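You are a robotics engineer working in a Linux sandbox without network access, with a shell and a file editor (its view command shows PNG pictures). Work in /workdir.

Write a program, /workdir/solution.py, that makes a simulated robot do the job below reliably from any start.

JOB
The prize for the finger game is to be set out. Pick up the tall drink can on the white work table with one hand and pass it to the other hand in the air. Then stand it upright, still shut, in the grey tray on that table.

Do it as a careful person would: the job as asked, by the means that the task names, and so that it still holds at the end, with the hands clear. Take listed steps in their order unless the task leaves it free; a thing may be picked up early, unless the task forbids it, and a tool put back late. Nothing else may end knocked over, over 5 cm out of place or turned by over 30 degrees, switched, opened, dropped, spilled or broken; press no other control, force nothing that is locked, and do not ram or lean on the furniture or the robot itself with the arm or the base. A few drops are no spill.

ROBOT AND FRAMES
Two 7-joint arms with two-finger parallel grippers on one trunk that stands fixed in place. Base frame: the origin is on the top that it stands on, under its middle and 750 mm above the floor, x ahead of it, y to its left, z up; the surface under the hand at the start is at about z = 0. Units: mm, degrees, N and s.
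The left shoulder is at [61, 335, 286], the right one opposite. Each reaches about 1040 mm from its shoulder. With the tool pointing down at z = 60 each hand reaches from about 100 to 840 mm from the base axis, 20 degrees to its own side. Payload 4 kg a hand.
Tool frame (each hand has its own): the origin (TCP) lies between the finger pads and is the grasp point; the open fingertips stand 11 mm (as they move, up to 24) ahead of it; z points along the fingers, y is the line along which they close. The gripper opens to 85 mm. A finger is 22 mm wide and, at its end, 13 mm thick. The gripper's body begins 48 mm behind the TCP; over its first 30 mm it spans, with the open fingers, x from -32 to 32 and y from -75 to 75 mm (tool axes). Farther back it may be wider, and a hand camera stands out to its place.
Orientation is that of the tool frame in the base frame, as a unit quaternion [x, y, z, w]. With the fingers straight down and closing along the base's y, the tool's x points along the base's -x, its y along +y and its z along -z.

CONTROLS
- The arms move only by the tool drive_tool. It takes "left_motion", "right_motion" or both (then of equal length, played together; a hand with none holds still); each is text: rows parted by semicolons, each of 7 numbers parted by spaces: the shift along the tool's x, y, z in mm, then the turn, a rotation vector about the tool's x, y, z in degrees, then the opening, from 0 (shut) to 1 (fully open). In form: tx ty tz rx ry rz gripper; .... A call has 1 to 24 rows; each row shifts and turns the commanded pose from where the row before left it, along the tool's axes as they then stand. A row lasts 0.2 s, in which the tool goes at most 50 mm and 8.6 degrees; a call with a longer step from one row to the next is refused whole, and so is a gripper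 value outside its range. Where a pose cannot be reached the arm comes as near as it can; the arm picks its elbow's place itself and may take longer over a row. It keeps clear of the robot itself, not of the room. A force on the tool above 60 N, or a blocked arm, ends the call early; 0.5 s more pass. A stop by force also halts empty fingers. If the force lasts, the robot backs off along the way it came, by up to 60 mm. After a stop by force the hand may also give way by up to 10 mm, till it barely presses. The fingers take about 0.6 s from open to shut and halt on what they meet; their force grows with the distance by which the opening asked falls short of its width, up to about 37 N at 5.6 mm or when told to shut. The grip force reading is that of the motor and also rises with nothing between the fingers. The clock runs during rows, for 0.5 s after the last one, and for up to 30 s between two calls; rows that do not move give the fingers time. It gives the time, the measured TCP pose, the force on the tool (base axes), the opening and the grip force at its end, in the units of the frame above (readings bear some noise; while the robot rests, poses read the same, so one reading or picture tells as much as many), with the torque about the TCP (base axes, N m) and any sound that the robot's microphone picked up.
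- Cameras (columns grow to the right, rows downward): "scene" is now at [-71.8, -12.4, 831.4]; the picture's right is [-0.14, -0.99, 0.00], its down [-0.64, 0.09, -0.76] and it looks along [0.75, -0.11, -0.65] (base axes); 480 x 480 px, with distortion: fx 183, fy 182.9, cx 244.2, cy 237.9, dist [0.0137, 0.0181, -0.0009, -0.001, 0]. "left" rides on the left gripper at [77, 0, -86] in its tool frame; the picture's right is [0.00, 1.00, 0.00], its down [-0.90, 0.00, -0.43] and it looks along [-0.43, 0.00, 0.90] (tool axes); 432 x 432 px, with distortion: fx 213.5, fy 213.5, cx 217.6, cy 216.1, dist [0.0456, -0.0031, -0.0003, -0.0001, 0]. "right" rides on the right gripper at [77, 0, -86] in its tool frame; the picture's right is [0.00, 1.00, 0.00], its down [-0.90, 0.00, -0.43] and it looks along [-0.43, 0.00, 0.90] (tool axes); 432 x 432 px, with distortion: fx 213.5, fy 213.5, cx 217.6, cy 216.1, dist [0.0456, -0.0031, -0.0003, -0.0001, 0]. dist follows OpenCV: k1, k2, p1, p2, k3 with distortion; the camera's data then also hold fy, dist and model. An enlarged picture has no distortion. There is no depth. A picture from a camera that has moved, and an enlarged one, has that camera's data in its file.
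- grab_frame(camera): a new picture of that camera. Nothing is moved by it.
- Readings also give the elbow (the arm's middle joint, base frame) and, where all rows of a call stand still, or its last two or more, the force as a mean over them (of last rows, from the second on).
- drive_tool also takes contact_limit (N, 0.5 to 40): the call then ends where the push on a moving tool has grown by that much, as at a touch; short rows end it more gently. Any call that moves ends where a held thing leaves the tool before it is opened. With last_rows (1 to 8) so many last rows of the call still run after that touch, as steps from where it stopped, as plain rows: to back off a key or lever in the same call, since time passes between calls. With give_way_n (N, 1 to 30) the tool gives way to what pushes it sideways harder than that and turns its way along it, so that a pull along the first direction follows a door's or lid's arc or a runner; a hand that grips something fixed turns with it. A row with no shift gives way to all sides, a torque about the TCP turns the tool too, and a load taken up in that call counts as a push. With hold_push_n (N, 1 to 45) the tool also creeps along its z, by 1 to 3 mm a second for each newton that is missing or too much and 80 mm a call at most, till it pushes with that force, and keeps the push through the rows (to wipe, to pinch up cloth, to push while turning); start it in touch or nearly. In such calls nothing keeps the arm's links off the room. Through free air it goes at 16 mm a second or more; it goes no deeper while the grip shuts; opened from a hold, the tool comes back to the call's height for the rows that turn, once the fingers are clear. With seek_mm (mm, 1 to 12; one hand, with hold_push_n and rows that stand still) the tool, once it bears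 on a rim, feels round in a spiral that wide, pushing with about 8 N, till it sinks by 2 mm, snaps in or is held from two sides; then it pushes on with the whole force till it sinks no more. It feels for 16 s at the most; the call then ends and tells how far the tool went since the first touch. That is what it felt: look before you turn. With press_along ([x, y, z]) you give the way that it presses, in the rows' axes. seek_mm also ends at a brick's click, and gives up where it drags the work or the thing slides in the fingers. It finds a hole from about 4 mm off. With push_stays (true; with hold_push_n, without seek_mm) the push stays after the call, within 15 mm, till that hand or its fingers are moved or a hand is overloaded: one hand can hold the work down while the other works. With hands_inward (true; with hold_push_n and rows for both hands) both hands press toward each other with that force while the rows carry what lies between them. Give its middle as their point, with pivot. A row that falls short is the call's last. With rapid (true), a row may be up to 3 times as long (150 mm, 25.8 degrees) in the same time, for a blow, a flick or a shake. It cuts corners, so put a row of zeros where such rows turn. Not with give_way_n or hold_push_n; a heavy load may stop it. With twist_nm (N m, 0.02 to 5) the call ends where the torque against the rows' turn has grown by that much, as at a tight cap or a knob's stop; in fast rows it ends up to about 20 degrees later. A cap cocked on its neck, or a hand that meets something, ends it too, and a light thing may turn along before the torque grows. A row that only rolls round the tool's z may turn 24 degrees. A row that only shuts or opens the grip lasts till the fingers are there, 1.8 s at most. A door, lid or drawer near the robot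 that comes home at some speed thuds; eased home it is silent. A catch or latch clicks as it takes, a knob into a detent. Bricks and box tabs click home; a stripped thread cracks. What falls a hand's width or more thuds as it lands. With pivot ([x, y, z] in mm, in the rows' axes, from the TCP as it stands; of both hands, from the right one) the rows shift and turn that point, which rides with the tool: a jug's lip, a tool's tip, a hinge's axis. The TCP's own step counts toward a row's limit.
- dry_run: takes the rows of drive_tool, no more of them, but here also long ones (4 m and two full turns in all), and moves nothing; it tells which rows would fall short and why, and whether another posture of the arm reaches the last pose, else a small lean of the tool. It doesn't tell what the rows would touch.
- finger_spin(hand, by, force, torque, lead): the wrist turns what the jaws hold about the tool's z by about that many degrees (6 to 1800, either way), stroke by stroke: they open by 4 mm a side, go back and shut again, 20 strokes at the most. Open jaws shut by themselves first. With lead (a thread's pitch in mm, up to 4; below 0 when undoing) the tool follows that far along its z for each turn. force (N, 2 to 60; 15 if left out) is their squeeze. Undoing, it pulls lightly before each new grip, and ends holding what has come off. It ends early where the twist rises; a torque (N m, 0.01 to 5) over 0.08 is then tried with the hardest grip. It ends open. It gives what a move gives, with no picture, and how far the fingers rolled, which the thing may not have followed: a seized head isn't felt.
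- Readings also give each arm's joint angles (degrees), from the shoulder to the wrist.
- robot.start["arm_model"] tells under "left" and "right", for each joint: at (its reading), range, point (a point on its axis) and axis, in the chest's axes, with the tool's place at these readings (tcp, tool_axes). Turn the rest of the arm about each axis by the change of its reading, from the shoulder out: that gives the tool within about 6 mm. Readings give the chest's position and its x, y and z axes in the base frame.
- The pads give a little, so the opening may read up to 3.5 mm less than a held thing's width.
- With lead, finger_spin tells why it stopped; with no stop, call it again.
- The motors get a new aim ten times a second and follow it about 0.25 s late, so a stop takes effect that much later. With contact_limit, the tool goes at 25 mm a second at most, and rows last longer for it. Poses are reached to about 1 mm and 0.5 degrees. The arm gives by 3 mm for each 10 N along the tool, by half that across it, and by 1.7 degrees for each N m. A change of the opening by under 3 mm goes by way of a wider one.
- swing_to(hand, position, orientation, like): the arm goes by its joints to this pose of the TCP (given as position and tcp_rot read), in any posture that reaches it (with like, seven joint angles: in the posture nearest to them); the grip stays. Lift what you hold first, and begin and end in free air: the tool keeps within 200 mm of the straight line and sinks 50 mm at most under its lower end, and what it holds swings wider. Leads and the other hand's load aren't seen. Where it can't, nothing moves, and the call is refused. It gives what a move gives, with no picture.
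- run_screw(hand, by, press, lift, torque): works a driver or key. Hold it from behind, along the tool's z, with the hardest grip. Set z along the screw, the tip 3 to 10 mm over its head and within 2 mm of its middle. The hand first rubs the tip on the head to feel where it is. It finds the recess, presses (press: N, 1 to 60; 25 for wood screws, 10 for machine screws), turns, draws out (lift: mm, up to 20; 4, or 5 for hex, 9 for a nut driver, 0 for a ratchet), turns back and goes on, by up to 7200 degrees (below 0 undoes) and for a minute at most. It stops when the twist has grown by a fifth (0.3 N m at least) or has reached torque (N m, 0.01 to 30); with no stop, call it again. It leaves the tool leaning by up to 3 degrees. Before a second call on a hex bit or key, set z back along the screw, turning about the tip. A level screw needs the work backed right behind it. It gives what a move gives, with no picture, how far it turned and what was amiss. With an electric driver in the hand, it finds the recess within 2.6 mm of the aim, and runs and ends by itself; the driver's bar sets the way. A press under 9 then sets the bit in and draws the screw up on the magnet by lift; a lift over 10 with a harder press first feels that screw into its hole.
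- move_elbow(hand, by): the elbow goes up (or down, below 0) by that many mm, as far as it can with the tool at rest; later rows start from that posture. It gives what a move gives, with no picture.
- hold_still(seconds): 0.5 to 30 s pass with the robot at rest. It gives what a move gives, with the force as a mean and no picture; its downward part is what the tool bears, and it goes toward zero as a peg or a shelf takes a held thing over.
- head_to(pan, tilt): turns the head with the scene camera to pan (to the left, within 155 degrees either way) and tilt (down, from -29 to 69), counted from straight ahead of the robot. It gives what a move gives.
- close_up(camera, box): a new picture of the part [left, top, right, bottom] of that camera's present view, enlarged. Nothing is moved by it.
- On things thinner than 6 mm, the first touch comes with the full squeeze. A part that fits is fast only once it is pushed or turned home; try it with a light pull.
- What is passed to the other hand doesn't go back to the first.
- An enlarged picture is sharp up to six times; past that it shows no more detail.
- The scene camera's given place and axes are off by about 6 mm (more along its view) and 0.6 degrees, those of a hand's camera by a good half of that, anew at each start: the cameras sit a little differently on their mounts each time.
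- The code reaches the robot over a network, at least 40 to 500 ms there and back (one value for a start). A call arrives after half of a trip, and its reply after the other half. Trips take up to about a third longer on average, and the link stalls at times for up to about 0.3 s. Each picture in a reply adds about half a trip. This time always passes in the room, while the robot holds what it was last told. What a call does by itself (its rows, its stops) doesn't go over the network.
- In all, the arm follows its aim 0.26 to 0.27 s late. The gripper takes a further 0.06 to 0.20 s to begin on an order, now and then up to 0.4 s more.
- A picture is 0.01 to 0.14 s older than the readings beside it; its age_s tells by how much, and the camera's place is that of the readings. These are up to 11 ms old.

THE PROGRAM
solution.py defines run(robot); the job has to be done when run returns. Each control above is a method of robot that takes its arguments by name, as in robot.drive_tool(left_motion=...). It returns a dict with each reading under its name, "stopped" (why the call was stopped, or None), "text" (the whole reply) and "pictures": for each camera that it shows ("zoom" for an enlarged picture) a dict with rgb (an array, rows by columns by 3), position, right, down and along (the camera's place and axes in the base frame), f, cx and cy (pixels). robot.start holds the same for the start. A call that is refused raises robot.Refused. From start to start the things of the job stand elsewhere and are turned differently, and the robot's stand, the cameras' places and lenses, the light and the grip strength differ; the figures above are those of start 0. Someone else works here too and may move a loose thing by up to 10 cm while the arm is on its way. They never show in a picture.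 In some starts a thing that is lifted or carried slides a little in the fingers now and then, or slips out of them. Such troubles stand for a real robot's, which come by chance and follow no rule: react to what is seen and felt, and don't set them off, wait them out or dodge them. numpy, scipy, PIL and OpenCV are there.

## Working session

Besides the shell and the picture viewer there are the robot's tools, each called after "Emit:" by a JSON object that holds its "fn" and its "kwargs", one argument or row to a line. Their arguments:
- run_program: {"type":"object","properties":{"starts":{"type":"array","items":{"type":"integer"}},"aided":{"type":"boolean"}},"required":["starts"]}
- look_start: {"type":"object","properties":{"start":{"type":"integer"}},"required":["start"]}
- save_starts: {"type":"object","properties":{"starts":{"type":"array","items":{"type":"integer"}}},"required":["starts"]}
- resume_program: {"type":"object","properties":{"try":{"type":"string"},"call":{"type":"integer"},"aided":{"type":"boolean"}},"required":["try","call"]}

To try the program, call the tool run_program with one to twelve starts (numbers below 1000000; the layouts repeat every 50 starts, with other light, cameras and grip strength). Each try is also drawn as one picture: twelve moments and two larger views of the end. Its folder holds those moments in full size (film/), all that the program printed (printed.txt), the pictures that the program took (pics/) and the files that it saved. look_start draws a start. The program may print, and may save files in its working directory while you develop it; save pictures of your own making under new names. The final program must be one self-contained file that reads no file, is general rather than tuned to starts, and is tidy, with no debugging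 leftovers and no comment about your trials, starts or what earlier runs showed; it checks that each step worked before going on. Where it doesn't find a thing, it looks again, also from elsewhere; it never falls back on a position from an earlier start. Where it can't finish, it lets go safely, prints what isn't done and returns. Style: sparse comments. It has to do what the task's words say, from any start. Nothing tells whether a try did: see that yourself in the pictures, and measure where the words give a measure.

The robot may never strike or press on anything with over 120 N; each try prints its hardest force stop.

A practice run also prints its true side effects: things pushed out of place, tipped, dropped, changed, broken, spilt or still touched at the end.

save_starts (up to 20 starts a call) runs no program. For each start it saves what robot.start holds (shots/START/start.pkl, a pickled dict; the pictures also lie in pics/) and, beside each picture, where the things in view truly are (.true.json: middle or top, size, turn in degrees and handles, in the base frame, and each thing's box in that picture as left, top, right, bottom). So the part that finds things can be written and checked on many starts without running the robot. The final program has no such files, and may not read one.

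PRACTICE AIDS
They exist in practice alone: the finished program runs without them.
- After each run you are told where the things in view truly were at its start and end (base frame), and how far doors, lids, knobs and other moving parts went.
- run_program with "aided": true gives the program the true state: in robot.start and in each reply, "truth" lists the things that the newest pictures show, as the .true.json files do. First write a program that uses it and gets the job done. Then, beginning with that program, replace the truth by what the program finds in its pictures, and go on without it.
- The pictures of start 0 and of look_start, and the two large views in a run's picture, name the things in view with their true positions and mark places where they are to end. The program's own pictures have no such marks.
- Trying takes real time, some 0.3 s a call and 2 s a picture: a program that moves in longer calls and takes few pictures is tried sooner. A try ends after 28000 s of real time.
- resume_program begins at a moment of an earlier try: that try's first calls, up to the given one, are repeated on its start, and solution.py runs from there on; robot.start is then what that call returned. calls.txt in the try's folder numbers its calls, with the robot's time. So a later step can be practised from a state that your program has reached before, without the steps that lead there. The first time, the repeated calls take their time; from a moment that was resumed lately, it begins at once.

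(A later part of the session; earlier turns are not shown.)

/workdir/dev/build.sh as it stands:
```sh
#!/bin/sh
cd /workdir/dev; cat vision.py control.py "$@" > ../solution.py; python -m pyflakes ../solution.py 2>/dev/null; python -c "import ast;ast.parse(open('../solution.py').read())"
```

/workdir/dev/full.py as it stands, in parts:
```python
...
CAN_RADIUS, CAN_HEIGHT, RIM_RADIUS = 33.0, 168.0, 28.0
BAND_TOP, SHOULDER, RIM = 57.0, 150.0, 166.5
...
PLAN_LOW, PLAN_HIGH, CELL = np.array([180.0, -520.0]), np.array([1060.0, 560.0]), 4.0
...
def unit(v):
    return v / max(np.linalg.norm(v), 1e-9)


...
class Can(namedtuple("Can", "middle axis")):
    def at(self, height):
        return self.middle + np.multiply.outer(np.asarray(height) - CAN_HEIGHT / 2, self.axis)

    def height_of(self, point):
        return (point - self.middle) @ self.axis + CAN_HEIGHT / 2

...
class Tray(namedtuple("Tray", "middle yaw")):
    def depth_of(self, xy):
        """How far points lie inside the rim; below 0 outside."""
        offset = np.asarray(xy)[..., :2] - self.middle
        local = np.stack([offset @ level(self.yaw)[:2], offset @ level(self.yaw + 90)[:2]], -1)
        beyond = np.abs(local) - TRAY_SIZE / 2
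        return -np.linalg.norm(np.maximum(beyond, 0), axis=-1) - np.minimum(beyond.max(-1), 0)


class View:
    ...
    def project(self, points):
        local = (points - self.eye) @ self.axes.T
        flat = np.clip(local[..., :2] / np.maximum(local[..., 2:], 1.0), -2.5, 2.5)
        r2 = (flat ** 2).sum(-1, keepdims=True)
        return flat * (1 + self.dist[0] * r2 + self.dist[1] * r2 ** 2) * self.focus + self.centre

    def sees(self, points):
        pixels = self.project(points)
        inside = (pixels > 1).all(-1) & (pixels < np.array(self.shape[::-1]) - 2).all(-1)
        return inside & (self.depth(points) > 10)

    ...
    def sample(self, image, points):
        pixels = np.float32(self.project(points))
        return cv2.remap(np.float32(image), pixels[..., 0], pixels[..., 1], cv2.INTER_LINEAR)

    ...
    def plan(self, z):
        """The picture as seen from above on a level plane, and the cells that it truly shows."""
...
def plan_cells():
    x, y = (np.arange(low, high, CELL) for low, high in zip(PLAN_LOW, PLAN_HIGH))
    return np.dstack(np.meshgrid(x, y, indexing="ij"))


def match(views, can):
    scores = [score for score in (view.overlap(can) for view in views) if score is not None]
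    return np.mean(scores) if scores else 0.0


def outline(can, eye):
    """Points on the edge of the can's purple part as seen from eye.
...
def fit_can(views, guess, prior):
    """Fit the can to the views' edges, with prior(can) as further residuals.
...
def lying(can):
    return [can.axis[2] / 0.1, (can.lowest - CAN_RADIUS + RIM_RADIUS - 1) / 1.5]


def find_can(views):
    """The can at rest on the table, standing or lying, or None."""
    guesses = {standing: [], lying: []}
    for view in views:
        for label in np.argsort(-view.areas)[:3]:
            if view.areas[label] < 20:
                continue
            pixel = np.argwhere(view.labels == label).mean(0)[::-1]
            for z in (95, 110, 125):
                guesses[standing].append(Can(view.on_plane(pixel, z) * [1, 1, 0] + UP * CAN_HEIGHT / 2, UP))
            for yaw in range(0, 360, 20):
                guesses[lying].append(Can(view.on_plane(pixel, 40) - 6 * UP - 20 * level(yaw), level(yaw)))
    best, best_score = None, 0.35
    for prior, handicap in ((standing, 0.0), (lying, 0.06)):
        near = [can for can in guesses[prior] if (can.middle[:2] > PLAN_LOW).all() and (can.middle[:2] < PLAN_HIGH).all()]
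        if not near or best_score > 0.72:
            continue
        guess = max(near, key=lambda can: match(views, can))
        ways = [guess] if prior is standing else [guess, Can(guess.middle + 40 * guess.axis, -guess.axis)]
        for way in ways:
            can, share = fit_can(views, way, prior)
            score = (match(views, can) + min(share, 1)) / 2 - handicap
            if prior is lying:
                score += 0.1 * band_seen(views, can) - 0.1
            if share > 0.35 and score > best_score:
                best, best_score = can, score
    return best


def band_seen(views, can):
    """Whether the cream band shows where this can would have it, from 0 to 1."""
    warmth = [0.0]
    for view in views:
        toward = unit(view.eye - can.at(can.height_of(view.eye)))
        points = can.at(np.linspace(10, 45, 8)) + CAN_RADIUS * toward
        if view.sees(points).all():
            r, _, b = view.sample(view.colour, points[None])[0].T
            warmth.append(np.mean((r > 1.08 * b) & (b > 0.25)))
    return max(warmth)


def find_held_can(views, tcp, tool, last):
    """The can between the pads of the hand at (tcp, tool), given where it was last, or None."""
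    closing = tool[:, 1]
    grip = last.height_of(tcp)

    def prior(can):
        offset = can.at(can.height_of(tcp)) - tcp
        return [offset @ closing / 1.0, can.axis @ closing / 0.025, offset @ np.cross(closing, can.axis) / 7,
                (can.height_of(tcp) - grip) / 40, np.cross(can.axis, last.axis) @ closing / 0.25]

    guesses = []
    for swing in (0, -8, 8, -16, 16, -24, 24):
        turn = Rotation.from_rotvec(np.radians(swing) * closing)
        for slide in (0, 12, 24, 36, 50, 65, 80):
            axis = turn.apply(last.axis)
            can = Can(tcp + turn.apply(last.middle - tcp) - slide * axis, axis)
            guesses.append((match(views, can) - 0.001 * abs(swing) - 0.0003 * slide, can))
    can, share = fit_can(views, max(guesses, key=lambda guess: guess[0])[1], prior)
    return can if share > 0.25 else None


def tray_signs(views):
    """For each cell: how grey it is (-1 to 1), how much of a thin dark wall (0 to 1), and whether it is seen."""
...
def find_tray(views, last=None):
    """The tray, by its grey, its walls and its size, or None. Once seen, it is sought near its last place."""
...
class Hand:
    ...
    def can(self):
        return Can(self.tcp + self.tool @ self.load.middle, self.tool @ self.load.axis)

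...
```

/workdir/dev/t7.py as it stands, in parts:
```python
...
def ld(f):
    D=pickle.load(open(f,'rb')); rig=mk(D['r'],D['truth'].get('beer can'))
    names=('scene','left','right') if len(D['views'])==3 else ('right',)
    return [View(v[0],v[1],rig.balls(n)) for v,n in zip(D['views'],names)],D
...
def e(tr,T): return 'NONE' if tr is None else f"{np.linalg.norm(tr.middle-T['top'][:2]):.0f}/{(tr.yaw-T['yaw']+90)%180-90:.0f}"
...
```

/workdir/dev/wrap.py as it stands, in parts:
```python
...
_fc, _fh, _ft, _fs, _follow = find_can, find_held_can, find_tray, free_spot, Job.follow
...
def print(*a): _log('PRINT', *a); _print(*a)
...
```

```bash
cd /workdir/dev; python sum.py ../runs/011_start15[45689] | cut -c1-1500; grep -h move_elbow ../runs/011*/log.txt | cut -c1-250; cat > t11.py <<'E'
from t7 import *
for f in sys.argv[1:]:
    V,D=ld(f); T=D['truth']['print tray']; tr=Tray(np.array(T['top'][:2]),T['yaw'])
    grey,wall,seen=tray_signs(V); depth=tr.depth_of(plan_cells())
    floor, rim = (depth > 6) & seen, (np.abs(depth) < 8) & seen
    print(f[8:],'seen %.2f %.2f grey %.2f wall %.2f'%(floor.sum()/(depth>6).sum(),rim.sum()/(np.abs(depth)<8).sum(),grey[floor].mean(),wall[rim].mean()),e(find_tray(V),T))
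V,D=ld(sys.argv[1]); grey,wall,seen=tray_signs(V)
ims=[np.uint8(np.clip(v.plan(14)[0]*200,0,255))*v.plan(14)[1][...,None] for v in V]+[np.uint8(np.dstack([(grey+1)*127]*3)),np.uint8(np.dstack([wall*255]*3).clip(0,255))]
Image.fromarray(np.hstack([i[::-1,::-1] for i in ims])).save('/tmp/a.png')
E
python t11.py ../runs/011_start151/v1[1-9]_tray.pkl
```

```text
011_start154 gf35 can6 tray13 follow6 held5 | PRINT forced lay True | PRINT Taking it up again: forced lay.
011_start155 gf25 can61 tray11 follow62 held5 | PRINT forced lay True | PRINT Taking it up again: forced lay. | #43 t=74.6 dri TRAY [510. 111.]->[507. 118.] | v10 can [498,-124,37] t88.4 err=[-54,29,5] tt=90 m=0.67 2.9s | v12 follow [500,-125,35] t89.1 err=[-52,28,3] tt=90 sh=0.91 m=0.71 d=3 | v13 follow [499,-123,33] t90.0 err=[-53,30,1] tt=90 sh=0.89 m=0.64 d=3 | v14 follow [499,-120,34] t89.7 err=[-53,33,2] tt=90 sh=0.53 m=0.38 d=2 | PRINT Taking it up again: the can has to be stood down and taken by its top. | v15 slide hNone->136 t7.6
011_start156 gf28 can12 tray7 follow14 held4 | PRINT forced lay True | #77 t=130.3 dr TRAY [569.  80.]->[567.  84.] | PRINT Taking it up again: forced lay. | v17 can [650,-80,39] t93.3 err=[7,7,7] tt=90 m=0.71 2.3s | v19 follow [647,-85,45] t97.4 err=[4,2,13] tt=90 sh=0.96 m=0.63 d=8 | TILT v19 follow [647,-85,45] t97.4 err=[4,2,13] tt=90 sh=0.96 m=0.63 d=8 | #103 t=176.3 d TRAY [567.  84.]->[575.  85.] | #106 t=183.4 drive_tool left nSTOP stopped in row 10 (left hand): the held thing left the tool; the commanded pose is now the measured one | #106 t=183.4 d TRAY [575.  85.]->[572.  89.] | PRINT Taking it up again: the can slipped out of the left hand. | v22 can [638,-93,38] t92.6 err=[6,6,6] tt=90 m=0.69 2.9s | v24 follow [635,-97,43] t96.4 err=[3,2,11] tt=90 sh=0.93 m=0.62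 d=8 | TILT v24 follow [635,-97,43] t96.4 err=[3,2,11] tt=90 sh=0.93 m=0.62 d=8 | TILT v25 follow [635,-98,40] t94.4 err=[3,1,8] tt=90 sh=0.87 m=0.55 d=4 | #134 t=234.7 d TRAY [572.  89.]->[575.  85.]
011_start158 gf35 can14 tray14 follow7 held8 | #74 t=8950,97] F=[-0.5,0.7,0.9] op=85.1 gf=0.1 q=[18,56,-24,88,38,-8,-7] can=[747,-165,32]t90 tray=[510,161,3]-90.0  heard: thud | PRINT forced drop | PRINT Taking it up again: the can slipped out of the left hand. | v17 can [740,-163,43] t96.3 err=[-8,2,11] tt=90 m=0.67 1.7s | TILT v17 can [740,-163,43] t96.3 err=[-8,2,11] tt=90 m=0.67 1.7s | PRINT Taking it up again: the can had to be laid down within easier reach.
011_start159 gf30 can7 tray11 follow7 held5 | PRINT forced lay True | #76 t=122.5 dr TRAY [510. 161.]->[509. 168.] | PRINT Taking it up again: forced lay.
#152 t=215.0 move_elbow left n=1 ask=0.0 p=[462,212,101] F=[-0.5,-0.5,0.1] op=85.2 gf=0.0 q=[-32,65,-3,136,82,-76,22] can=[502,154,88]t0 tray=[510,161,3]-90.0 
011_start151/v11_tray.pkl seen 1.00 1.00 grey 0.54 wall 0.60 4/0
011_start151/v16_tray.pkl seen 0.97 1.00 grey 0.42 wall 0.71 NONE
011_start151/v17_tray.pkl seen 0.97 1.00 grey 0.44 wall 0.71 NONE
011_start151/v18_tray.pkl seen 0.99 1.00 grey 0.39 wall 0.66 NONE
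011_start151/v19_tray.pkl seen 0.90 0.98 grey 0.40 wall 0.68 NONE
```

View /tmp/a.png

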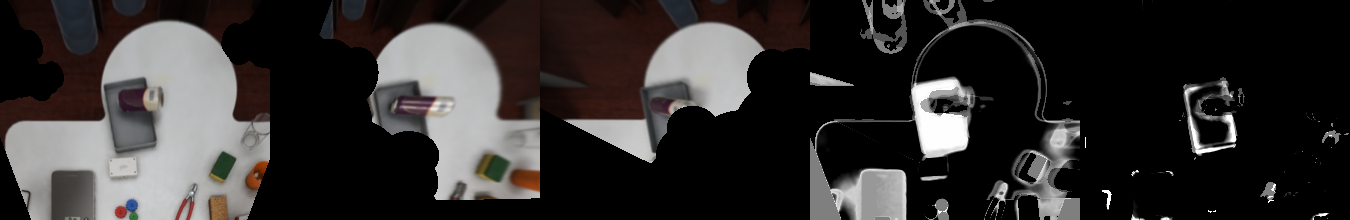

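```bash
cd /workdir/dev; awk '/forced lay True/{f=1} f' ../runs/011_start155/log.txt | cut -c1-200 | head -42; cat > t12.py <<'E'
from t7 import *
V,D=ld(sys.argv[1]); T=D['truth']['beer can']; can=find_can(V); print(can,T)
ims=[]
for v in V:
    k=520/max(v.shape); im=cv2.resize(np.ascontiguousarray(v.pic['rgb']),None,fx=k,fy=k)
    m=outline(can,v.eye)
    for p in v.project(m[0]): cv2.circle(im,tuple(int(x) for x in p*k),1,(255,0,0),-1)
    cv2.circle(im,tuple(int(x) for x in v.project(can.at(0))*k),3,(0,255,255),-1)
    ims.append(np.pad(im,((0,520-im.shape[0]),(0,520-im.shape[1]),(0,0))))
Image.fromarray(np.hstack(ims)).save('/tmp/a.png')
E
python t12.py ../runs/011_start155/v10_can.pkl
```

```text
PRINT forced lay True
#41 t=70.3 drive_tool right n=24 ask=58.0 p=[642,-107,133] F=[-0.6,0.6,-3.1] op=63.7 gf=21.3 q=[64,57,60,80,153,-49,-85] can=[662,-125,87]t22 tray=[510,111,3]-90.0 STOP stopped in row 8 (right hand): 
#42 t=72.2 drive_tool right n=4 ask=85.0 p=[642,-107,133] F=[-1.5,-0.1,-0.6] op=85.1 gf=0.1 q=[64,57,60,80,153,-49,-85] can=[655,-123,86]t26 tray=[510,111,3]-90.0 
PRINT Taking it up again: forced lay.
#43 t=74.6 drive_tool right n=7 ask=85.0 p=[620,-88,185] F=[-0.4,-0.2,-0.2] op=85.1 gf=0.1 q=[68,54,64,79,155,-56,-87] can=[553,-150,33]t90 tray=[507,118,3]-90.0 
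#44 t=76.2 drive_tool right n=3 ask=85.0 p=[584,-61,265] F=[-0.4,-0.4,-0.7] op=85.1 gf=0.1 q=[75,50,73,74,155,-68,-87] can=[552,-153,32]t90 tray=[507,118,3]-90.0 
#45 t=77.7 drive_tool right n=3 ask=85.0 p=[578,-112,328] F=[0.4,0,0.1] op=85.1 gf=0.0 q=[76,44,79,75,156,-72,-80] can=[552,-153,32]t90 tray=[507,118,3]-90.0 
#46 t=84.0 swing_to right n=1 ask=0.0 p=[560,-270,320] F=[-0.6,0.2,0.2] op=85.1 gf=0.1 q=[-42,12,-27,125,90,-38,-53] can=[552,-153,32]t90 tray=[507,118,3]-90.0 
#47 t=85.0 drive_tool left n=1 ask=85.0 p=[500,250,300] F=[-0.4,0,0.6] op=85.2 gf=0.0 q=[-32,22,-3,127,97,-69,-33] can=[552,-153,32]t90 tray=[507,118,3]-90.0 
#48 t=86.4 head_to right n=1 ask=0.0 p=[560,-270,320] F=[0.2,1.1,0.6] op=85.1 gf=0.0 q=[-41,12,-27,125,90,-38,-53] can=[552,-153,32]t90 tray=[507,118,3]-90.0 
   v10 can [498,-124,37] t88.4 err=[-54,29,5] tt=90 m=0.67 2.9s
   v11 tray [496,120] 93 err=[-11,2] 3.0
   spot [660,-84]
#53 t=94.5 drive_tool left n=6 ask=85.0 p=[428,391,379] F=[-0.4,1.2,0.3] op=85.2 gf=0.1 q=[-50,16,7,114,118,-94,-44] can=[552,-153,32]t90 tray=[507,118,3]-90.0 
#54 t=94.5 dry_run right n=12 ask=85.0 p=[560,-270,320] F=[-0.3,0.5,-0.9] op=85.1 gf=0.1 q=[-41,12,-27,125,90,-38,-53] can=[552,-153,32]t90 tray=[507,118,3]-90.0  right hand would fall short: row 12 (
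#55 t=101.8 swing_to right n=1 ask=0.0 p=[528,-140,183] F=[-0.5,-0.5,0.8] op=85.1 gf=0.1 q=[9,40,-13,75,-2,75,-48] can=[552,-153,32]t90 tray=[507,118,3]-90.0 
   v12 follow [500,-125,35] t89.1 err=[-52,28,3] tt=90 sh=0.91 m=0.71 d=3
#59 t=105.7 drive_tool right n=4 ask=85.0 p=[515,-133,103] F=[0,0.8,-0.3] op=85.1 gf=0.0 q=[11,44,-12,83,-2,62,-48] can=[552,-153,32]t90 tray=[507,118,3]-90.0 
   v13 follow [499,-123,33] t90.0 err=[-53,30,1] tt=90 sh=0.89 m=0.64 d=3
#63 t=111.4 drive_tool right n=12 ask=85.0 p=[499,-122,36] F=[-0.6,-0.7,0] op=85.1 gf=0.1 q=[12,49,-12,88,-2,52,-48] can=[552,-153,32]t90 tray=[507,118,3]-90.0 
   v14 follow [499,-120,34] t89.7 err=[-53,33,2] tt=90 sh=0.53 m=0.38 d=2
#67 t=116.1 drive_tool right n=4 ask=61.3 p=[499,-122,37] F=[0.5,-0.1,-0.3] op=65.2 gf=14.3 q=[12,49,-12,88,-2,52,-48] can=[552,-152,32]t90 tray=[507,118,3]-90.0 
#68 t=117.7 drive_tool right n=4 ask=58.0 p=[499,-123,37] F=[-0.5,-0.5,0.1] op=65.2 gf=23.7 q=[12,49,-12,88,-2,52,-48] can=[552,-153,32]t90 tray=[507,118,3]-90.0 
#69 t=120.8 drive_tool right n=11 ask=58.0 p=[530,-140,182] F=[-0.1,1.2,-6.2] op=63.5 gf=20.8 q=[10,40,-11,74,-3,75,-47] can=[536,-143,113]t0 tray=[507,118,3]-90.0 
#70 t=120.8 dry_run right n=12 ask=58.0 p=[530,-140,182] F=[-0.1,1.2,-6.2] op=63.5 gf=20.8 q=[10,40,-11,74,-3,75,-47] can=[536,-143,113]t0 tray=[507,118,3]-90.0  every row is in reach
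#71 t=126.5 drive_tool right n=23 ask=58.0 p=[661,-88,204] F=[0.4,0,-5.6] op=63.5 gf=20.9 q=[-17,51,-30,116,44,-48,6] can=[682,-66,153]t8 tray=[507,118,3]-90.0 
PRINT Taking it up again: the can has to be stood down and taken by its top.
   v15 held [679,-69,155] t7.6 err=[-2,-3,3] tt=7 h=136 m=0.51 0.8s
#75 t=130.2 drive_tool right n=2 ask=58.0 p=[646,-97,199] F=[0,0.1,-4.9] op=63.5 gf=20.9 q=[-18,46,-30,118,44,-39,1] can=[661,-81,144]t0 tray=[507,118,3]-90.0 
   v16 held [658,-84,146] t1.5 err=[-3,-3,1] tt=1 h=136 m=0.46 0.9s
#79 t=138.1 drive_tool right n=24 ask=58.0 p=[647,-97,139] F=[0.5,0,-2.5] op=63.5 gf=20.8 q=[-15,54,-26,117,42,-46,8] can=[662,-81,84]t0 tray=[507,118,3]-90.0 STOP stopped in row 23 (right hand): the 
   v17 held [659,-83,87] t0.7 err=[-3,-2,3] tt=1 h=136 m=0.46 1.0s
#83 t=142.6 drive_tool right n=4 ask=85.0 p=[647,-97,139] F=[-0.3,0.2,0] op=85.1 gf=0.0 q=[-15,54,-26,117,42,-46,8] can=[661,-81,84]t0 tray=[507,118,3]-90.0 
#84 t=144.8 drive_tool right n=7 ask=85.0 p=[607,-138,162] F=[0,0.4,-0.3] op=85.1 gf=0.1 q=[-22,49,-27,125,47,-48,8] can=[661,-81,84]t0 tray=[507,118,3]-90.0 
#85 t=146.7 drive_tool right n=5 ask=85.0 p=[548,-198,250] F=[0.8,-1.2,0.1] op=85.1 gf=0.0 q=[-40,32,-34,132,66,-44,-11] can=[661,-81,84]t0 tray=[507,118,3]-90.0 
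#86 t=148.6 drive_tool right n=4 ask=85.0 p=[563,-271,321] F=[-0.1,-0.6,-0.2] op=85.1 gf=0.2 q=[-49,14,-36,124,92,-35,-55] can=[661,-81,84]t0 tray=[507,118,3]-90.0 
#87 t=150.8 drive_tool left n=6 ask=85.0 p=[500,250,301] F=[0.6,-0.4,-0.3] op=85.2 gf=0.1 q=[-32,22,-3,127,97,-70,-33] can=[661,-81,84]t0 tray=[507,118,3]-90.0 
#88 t=152.1 head_to right n=1 ask=0.0 p=[563,-270,320] F=[-0.3,0.9,-0.2] op=85.1 gf=0.0 q=[-49,14,-36,124,92,-35,-55] can=[661,-81,84]t0 tray=[507,118,3]-90.0 
   v18 can [659,-81,85] t0.0 err=[-2,0,1] tt=0 m=0.72 0.7s
   v19 tray [496,120] 93 err=[-11,2] 3.0
   spot [620,-112]
#93 t=158.4 drive_tool right n=5 ask=85.0 p=[588,-153,250] F=[0.5,0.7,0.2] op=85.1 gf=0.1 q=[-31,32,-36,125,61,-34,-15] can=[661,-81,84]t0 tray=[507,118,3]-90.0 
Can(middle=array([ 498., -124.,   37.]), axis=array([ 1., -0.,  0.])) {'name': 'beer can', 'centre': [552.0, -153.0, 32.0], 'size': [66.0, 64.0, 168.0], 'yaw': 61.0, 'tilt': 90, 'foot_top_z': [-14.0, 78.0]}
```

View /tmp/a.png

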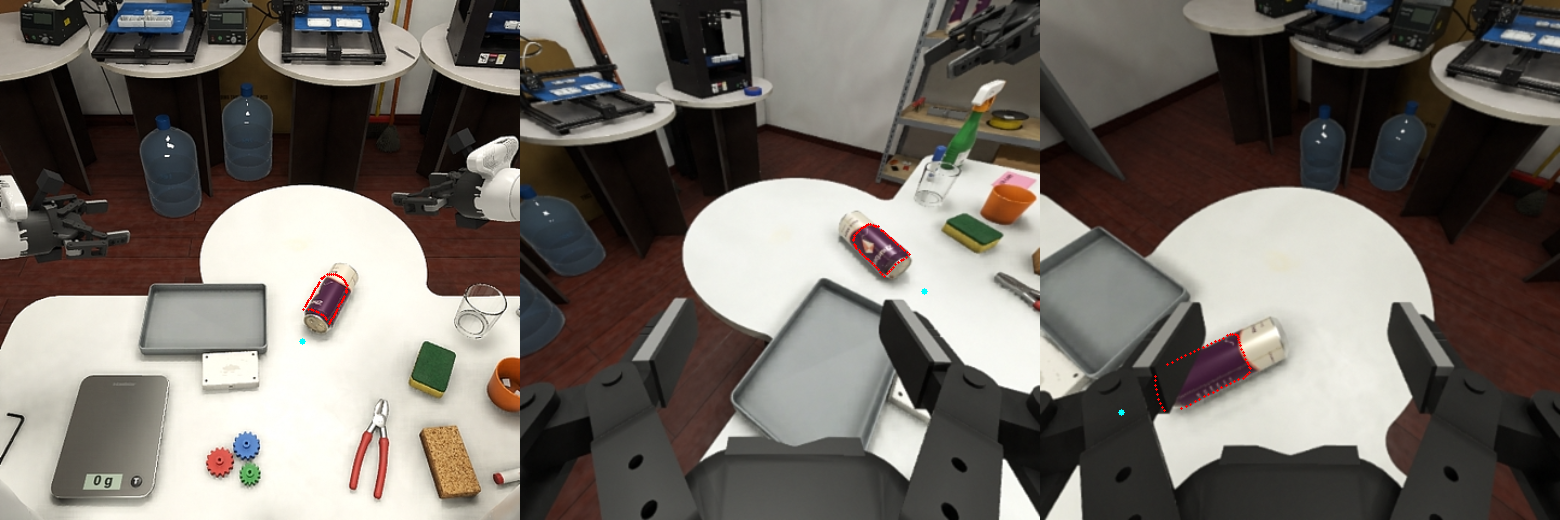

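```bash
cd /workdir/dev; cat > t13.py <<'E'
from t7 import *
from multiprocessing import Pool
import full
def cues(V,can):
    warm=[];grad=[];dark=[]
    for v in V:
        toward=unit(v.eye-can.at(can.height_of(v.eye))); side=np.cross(can.axis,toward)
        ang=np.radians(np.linspace(-60,60,7))
        pts=can.at(np.linspace(6,40,8))[:,None]+CAN_RADIUS*(np.cos(ang)[:,None]*toward+np.sin(ang)[:,None]*side)
        if not v.sees(pts).all(): continue
        c=v.sample(v.colour,pts).reshape(-1,3); ok=c.min(1)>0.3
        if ok.mean()<0.5: continue
        r,g,b=c[ok].T
        warm.append(np.median((r-b)/(r+b))); dark.append(np.std(c.mean(1)))
    return np.round(np.array(warm)*100).astype(int).tolist()
def one(f):
    V,D=ld(f); T=D['truth'].get('beer can')
    if not T or T['tilt']<70: return
    can=find_can(V)
    if can is None: return f[8:]+' NONE'
    other=Can(can.middle+57*can.axis,-can.axis)
    e1,e2=(np.linalg.norm(c.middle-T['centre']) for c in (can,other))
    good,bad=(can,other) if e1<e2 else (other,can)
    return f"{f[8:]} {'ok ' if e1<e2 else 'FLIP'} {min(e1,e2):.0f} good {cues(V,good)} bad {cues(V,bad)} band {band_seen(V,good):.1f} {band_seen(V,bad):.1f}"
fs=sorted(glob.glob('../runs/01*/v*_can.pkl')+glob.glob('../runs/01*/v*_follow.pkl'))
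with Pool(8) as p:
    for o in p.map(one,fs):
        if o: print(o)
E
python t13.py
```

```text
010_start118/v17_can.pkl ok  4 good [4, 4, 1] bad [0, -6] band 1.0 0.0
010_start118/v19_follow.pkl ok  3 good [4, 4, 2] bad [-1, -1, -1] band 0.9 0.4
010_start118/v20_follow.pkl ok  3 good [4, 4, 2] bad [-1, -1, -4] band 0.9 0.4
010_start118/v21_follow.pkl ok  2 good [4, 4, 0] bad [-1, -1] band 0.8 0.4
010_start118/v22_follow.pkl ok  4 good [3, 2] bad [-1, -1] band 0.8 0.4
010_start51/v10_can.pkl ok  11 good [5, 3, 5] bad [0, 0, 0] band 0.9 0.0
010_start55/v17_can.pkl ok  4 good [7, 2, 12] bad [0, 0, 0] band 1.0 0.6
010_start55/v19_follow.pkl ok  5 good [6, 2, 9] bad [0, 0, 0] band 1.0 0.6
010_start55/v20_follow.pkl ok  6 good [5, -2, 0] bad [0, 0] band 0.6 0.6
010_start55/v21_follow.pkl ok  7 good [7, -3] bad [0, 0] band 0.5 0.6
010_start55/v22_follow.pkl NONE
010_start58/v17_can.pkl ok  13 good [6, 5, 3] bad [] band 1.0 0.0
011_start151/v10_can.pkl ok  2 good [4, 3, 4] bad [-2, -2] band 0.6 0.2
011_start151/v12_follow.pkl ok  7 good [1, 2, 6] bad [-2, -2, -2] band 0.2 0.0
011_start151/v13_follow.pkl ok  8 good [1, 6] bad [1, -2] band 0.4 0.0
011_start151/v14_follow.pkl NONE
011_start151/v15_can.pkl ok  4 good [5, 4, 6] bad [0, -1] band 0.9 0.1
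011_start155/v10_can.pkl FLIP 8 good [-1, 5, 6] bad [2, 0] band 0.9 0.9
011_start155/v12_follow.pkl FLIP 5 good [1, 4, 6] bad [4, 0, 0] band 0.9 0.9
011_start155/v13_follow.pkl ok  1 good [5] bad [4, 0, 0] band 0.9 0.9
011_start155/v14_follow.pkl FLIP 6 good [1, 5] bad [1, 0] band 1.0 0.9
011_start156/v17_can.pkl ok  12 good [1, 3, 4] bad [1, -1, 0] band 0.9 0.8
011_start156/v19_follow.pkl FLIP 5 good [0, 6, 6] bad [0, 0, 1] band 1.0 0.6
011_start156/v20_follow.pkl FLIP 3 good [0, 5] bad [1, 1] band 0.8 0.8
011_start156/v21_follow.pkl NONE
011_start156/v22_can.pkl ok  11 good [0, 4, 4] bad [2, -1, 0] band 1.0 0.8
011_start156/v24_follow.pkl FLIP 7 good [0, 5, 6] bad [0, 0] band 1.0 0.5
011_start156/v25_follow.pkl FLIP 3 good [0, 3] bad [1, 1] band 0.6 0.6
011_start156/v26_follow.pkl ok  2 good [0, 1, 5] bad [1, 1] band 1.0 0.6
011_start158/v17_can.pkl ok  14 good [5, 6, 6] bad [0] band 1.0 0.0
011_start158/v19_follow.pkl ok  6 good [6, 5, 5] bad [0, 0] band 1.0 0.1
011_start158/v20_follow.pkl ok  6 good [6, 6, 6] bad [0, 0] band 0.5 0.1
011_start158/v21_follow.pkl ok  6 good [] bad [0] band 0.0 0.1
011_start158/v22_can.pkl ok  7 good [6, 4, 5] bad [0, 0, 0] band 1.0 0.0
011_start158/v24_follow.pkl ok  6 good [7, 4, 5] bad [0, 0, 0] band 1.0 0.1
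011_start158/v25_follow.pkl ok  6 good [7, 2, 5] bad [0] band 1.0 0.0
011_start158/v26_follow.pkl ok  7 good [7, 0, 6] bad [1, 0] band 0.6 0.0
011_start159/v17_can.pkl ok  7 good [5, 3, 5] bad [0, 0, -3] band 0.9 0.6
011_start159/v19_follow.pkl ok  6 good [7, 6, 5] bad [0, 0, -3] band 0.9 0.6
011_start159/v20_follow.pkl ok  5 good [6, 5] bad [0, -3] band 0.9 0.8
011_start159/v21_follow.pkl ok  7 good [2, 4] bad [0, -2] band 0.5 0.6
011_start168/v17_can.pkl ok  9 good [3, 5, 3] bad [0, 0, 0] band 0.4 0.1
011_start168/v19_follow.pkl ok  6 good [3, 4, 2] bad [0, 0, -1] band 0.4 0.0
011_start168/v20_follow.pkl ok  6 good [4, 4, 5] bad [0, 0] band 0.2 0.0
011_start168/v21_follow.pkl ok  6 good [4, 2] bad [0, -1] band 0.2 0.0
```

```bash
cd /workdir/dev && python - <<'E'
s=open('vision.py').read()
def rep(a,b):
    global s
    assert s.count(a)==1,(s.count(a),a)
    s=s.replace(a,b)
a=s.index("    best, best_score = None, 0.35"); b=s.index("def find_held_can")
s=s[:a]+'''    best, best_score = None, 0.35
    for prior, handicap in ((standing, 0.0), (lying, 0.08)):
        near = [can for can in guesses[prior] if ((can.middle[:2] > PLAN_LOW) & (can.middle[:2] < PLAN_HIGH)).all()]
        if not near or best_score > 0.72:
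            continue
        can, share = fit_can(views, max(near, key=lambda can: match(views, can)), prior)
        flipped = Can(can.middle + BAND_TOP * can.axis, -can.axis)
        if prior is lying and band_warmth(views, flipped) > band_warmth(views, can):
            can, share = fit_can(views, flipped, prior)
        score = (match(views, can) + min(share, 1)) / 2 - handicap
        if share > 0.35 and score > best_score:
            best, best_score = can, score
    return best


def band_warmth(views, can):
    """How much warmer than the table the colour is where this can would have its cream band."""
    angles = np.radians(np.linspace(-60, 60, 7))[:, None]
    total = 0.0
    for view in views:
        front = unit(view.eye - can.at(can.height_of(view.eye)))
        arc = CAN_RADIUS * (np.cos(angles) * front + np.sin(angles) * np.cross(can.axis, front))
        points = can.at(np.linspace(6, 40, 8))[:, None] + arc
        r, _, b = view.sample(view.colour, points).reshape(-1, 3).T
        if view.sees(points).all():
            total += np.median((b > 0.3) * (r - b) / (r + b + 0.01))
    return total


'''+s[b:]
rep('''    return [can.axis[2] / 0.1, (can.lowest - CAN_RADIUS + RIM_RADIUS - 1) / 1.5]''',
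'''    """Mostly flat on the table, but it may be propped on the tray's rim."""
    slope = can.axis[2] / 0.02
    return [LK * np.sign(slope) * np.sqrt(np.log1p(slope ** 2)), (can.lowest - CAN_RADIUS + RIM_RADIUS - 1) / 1.5]''')
open('vision.py','w').write(s)
E
cat vision.py control.py > full.py; cat > t14.py <<'E'
from t7 import *
from multiprocessing import Pool
import full
def one(f):
    V,D=ld(f); T=D['truth'].get('beer can')
    if not T or T['tilt']<70: return
    if f.endswith('can.pkl'): can=find_can(V)
    else:
        g=Can(*D['last'])
        if np.linalg.norm(g.middle-T['centre'])>40: g=Can(g.middle+57*g.axis,-g.axis)
        can=fit_can(V,g,lying)[0]
    if can is None: return f[12:-4]+' NONE'
    return f"{f[17:-4]} {(can.middle-T['centre']).round().astype(int).tolist()} {can.tilt-T['tilt']:.0f}".replace(', ',',')
fs=sorted(glob.glob('../runs/01*/v*_can.pkl')+glob.glob('../runs/01*/v*_follow.pkl'))
O=[]
for full.LK in eval(sys.argv[1]):
    with Pool(8) as p: O.append([o for o in p.map(one,fs) if o])
for r in zip(*O): print(r[0].ljust(36),*[x.split(' ',1)[1].ljust(18) for x in r[1:]])
E
python t14.py "(1,2,3)"
```

```text
118/v17_can [1,-1,2] 0               [1,-1,2] 0         [1,-1,2] 0        
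118/v19_follow [0,1,2] 0             [0,1,2] 0          [0,1,2] 0         
118/v20_follow [-1,2,1] 0            [-1,2,1] 0         [-1,2,1] 0        
118/v21_follow [0,2,1] 0             [0,2,1] -0         [0,2,1] -0        
118/v22_follow [0,3,1] 0             [0,3,1] 0          [0,3,1] 0         
51/v10_can [-8,0,5] 2                [-7,0,3] 0         [-7,0,3] 0        
55/v17_can [2,1,3] -2                [1,1,3] -2         [1,2,3] -2        
55/v19_follow [-1,2,1] -0            [-2,4,-1] 0        [-9,24,-15] 12    
55/v20_follow [-1,3,0] -0            [-2,4,-1] 1        [-3,8,-3] 3       
55/v21_follow [-4,7,-4] 3            [-5,15,-8] 6       [-5,24,-16] 12    
55/v22_follow [-1,8,-3] 3            [-2,9,-4] 3        [-2,10,-4] 4      
58/v17_can [-4,7,4] 1                [-3,7,3] 0         [-3,7,3] 0        
151/v10_can [-7,-2,7] 4              [6,2,-19] -15      [6,2,-19] -15     
151/v12_follow [-5,-2,-1] -2         [1,2,-19] -15      [1,2,-19] -15     
151/v13_follow [-5,-2,-5] -4         [0,0,-19] -15      [-2,2,-19] -15    
151/v14_follow [-4,2,-16] -14        [-4,3,-17] -15     [-4,3,-17] -15    
151/v15_can [-3,-1,0] 1              [-3,-1,-1] 0       [-3,-1,-1] 0      
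155/v10_can [4,-4,3] 1               [4,-4,2] 0         [4,-4,2] 0        
155/v12_follow [2,-3,3] 1            [1,-3,2] 0         [1,-3,2] 0        
155/v13_follow [-1,1,1] -0           [0,1,1] 0          [0,1,1] 0         
155/v14_follow [1,3,2] -0            [1,2,2] -0         [1,2,2] -0        
156/v17_can [7,7,7] 3                [6,6,4] 0          [6,6,3] 0         
156/v19_follow [4,2,14] 9            [2,2,3] 0          [1,2,3] 0         
156/v20_follow [2,3,3] 1             [1,3,2] 0          [0,3,2] 0         
156/v21_follow [1,0,2] -0            [1,0,2] -0         [1,0,2] -0        
156/v22_can [6,6,5] 2                [6,5,3] 0          [6,5,3] 0         
156/v24_follow [3,2,12] 7            [1,2,3] 0          [0,1,3] 0         
156/v25_follow [2,1,6] 3             [1,1,2] 0          [1,0,2] 0         
156/v26_follow [0,-1,1] 0            [0,-1,1] -0        [0,-1,1] -0       
158/v17_can [-9,2,12] 7              [-3,3,2] 0         [-3,3,2] 0        
158/v19_follow [-2,3,3] 1            [-1,3,2] 0         [-1,3,2] 0        
158/v20_follow [-2,4,3] 1            [-2,4,2] 0         [-2,4,2] 0        
158/v21_follow [0,4,3] 1             [0,4,2] 0          [0,4,2] 0         
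158/v22_can [-5,-2,3] 1              [-5,-2,3] 0        [-5,-2,2] 0       
158/v24_follow [-3,2,3] 2            [-2,2,2] 0         [-2,2,1] 0        
158/v25_follow [-2,2,3] 1            [-2,2,2] 0         [-2,2,2] 0        
158/v26_follow [-1,4,5] 2            [1,4,3] 0          [1,4,3] 0         
159/v17_can [0,-6,2] 0               [0,-6,2] 0         [0,-6,2] 0        
159/v19_follow [5,-1,1] 0            [5,-1,1] 0         [5,-1,1] 0        
159/v20_follow [5,-1,1] -0           [5,-1,1] 0         [5,-1,1] 0        
159/v21_follow [5,0,5] 2             [5,1,2] 0          [4,0,2] 0         
168/v17_can [-1,2,4] 1               [0,2,3] 0          [0,2,3] 0         
168/v19_follow [-1,3,3] 1            [-1,3,2] 0         [-1,3,2] 0        
168/v20_follow [-1,3,3] 1            [-1,3,3] 0         [-1,3,3] 0        
168/v21_follow [1,4,3] 1             [1,4,3] 0          [1,4,2] 0         
```

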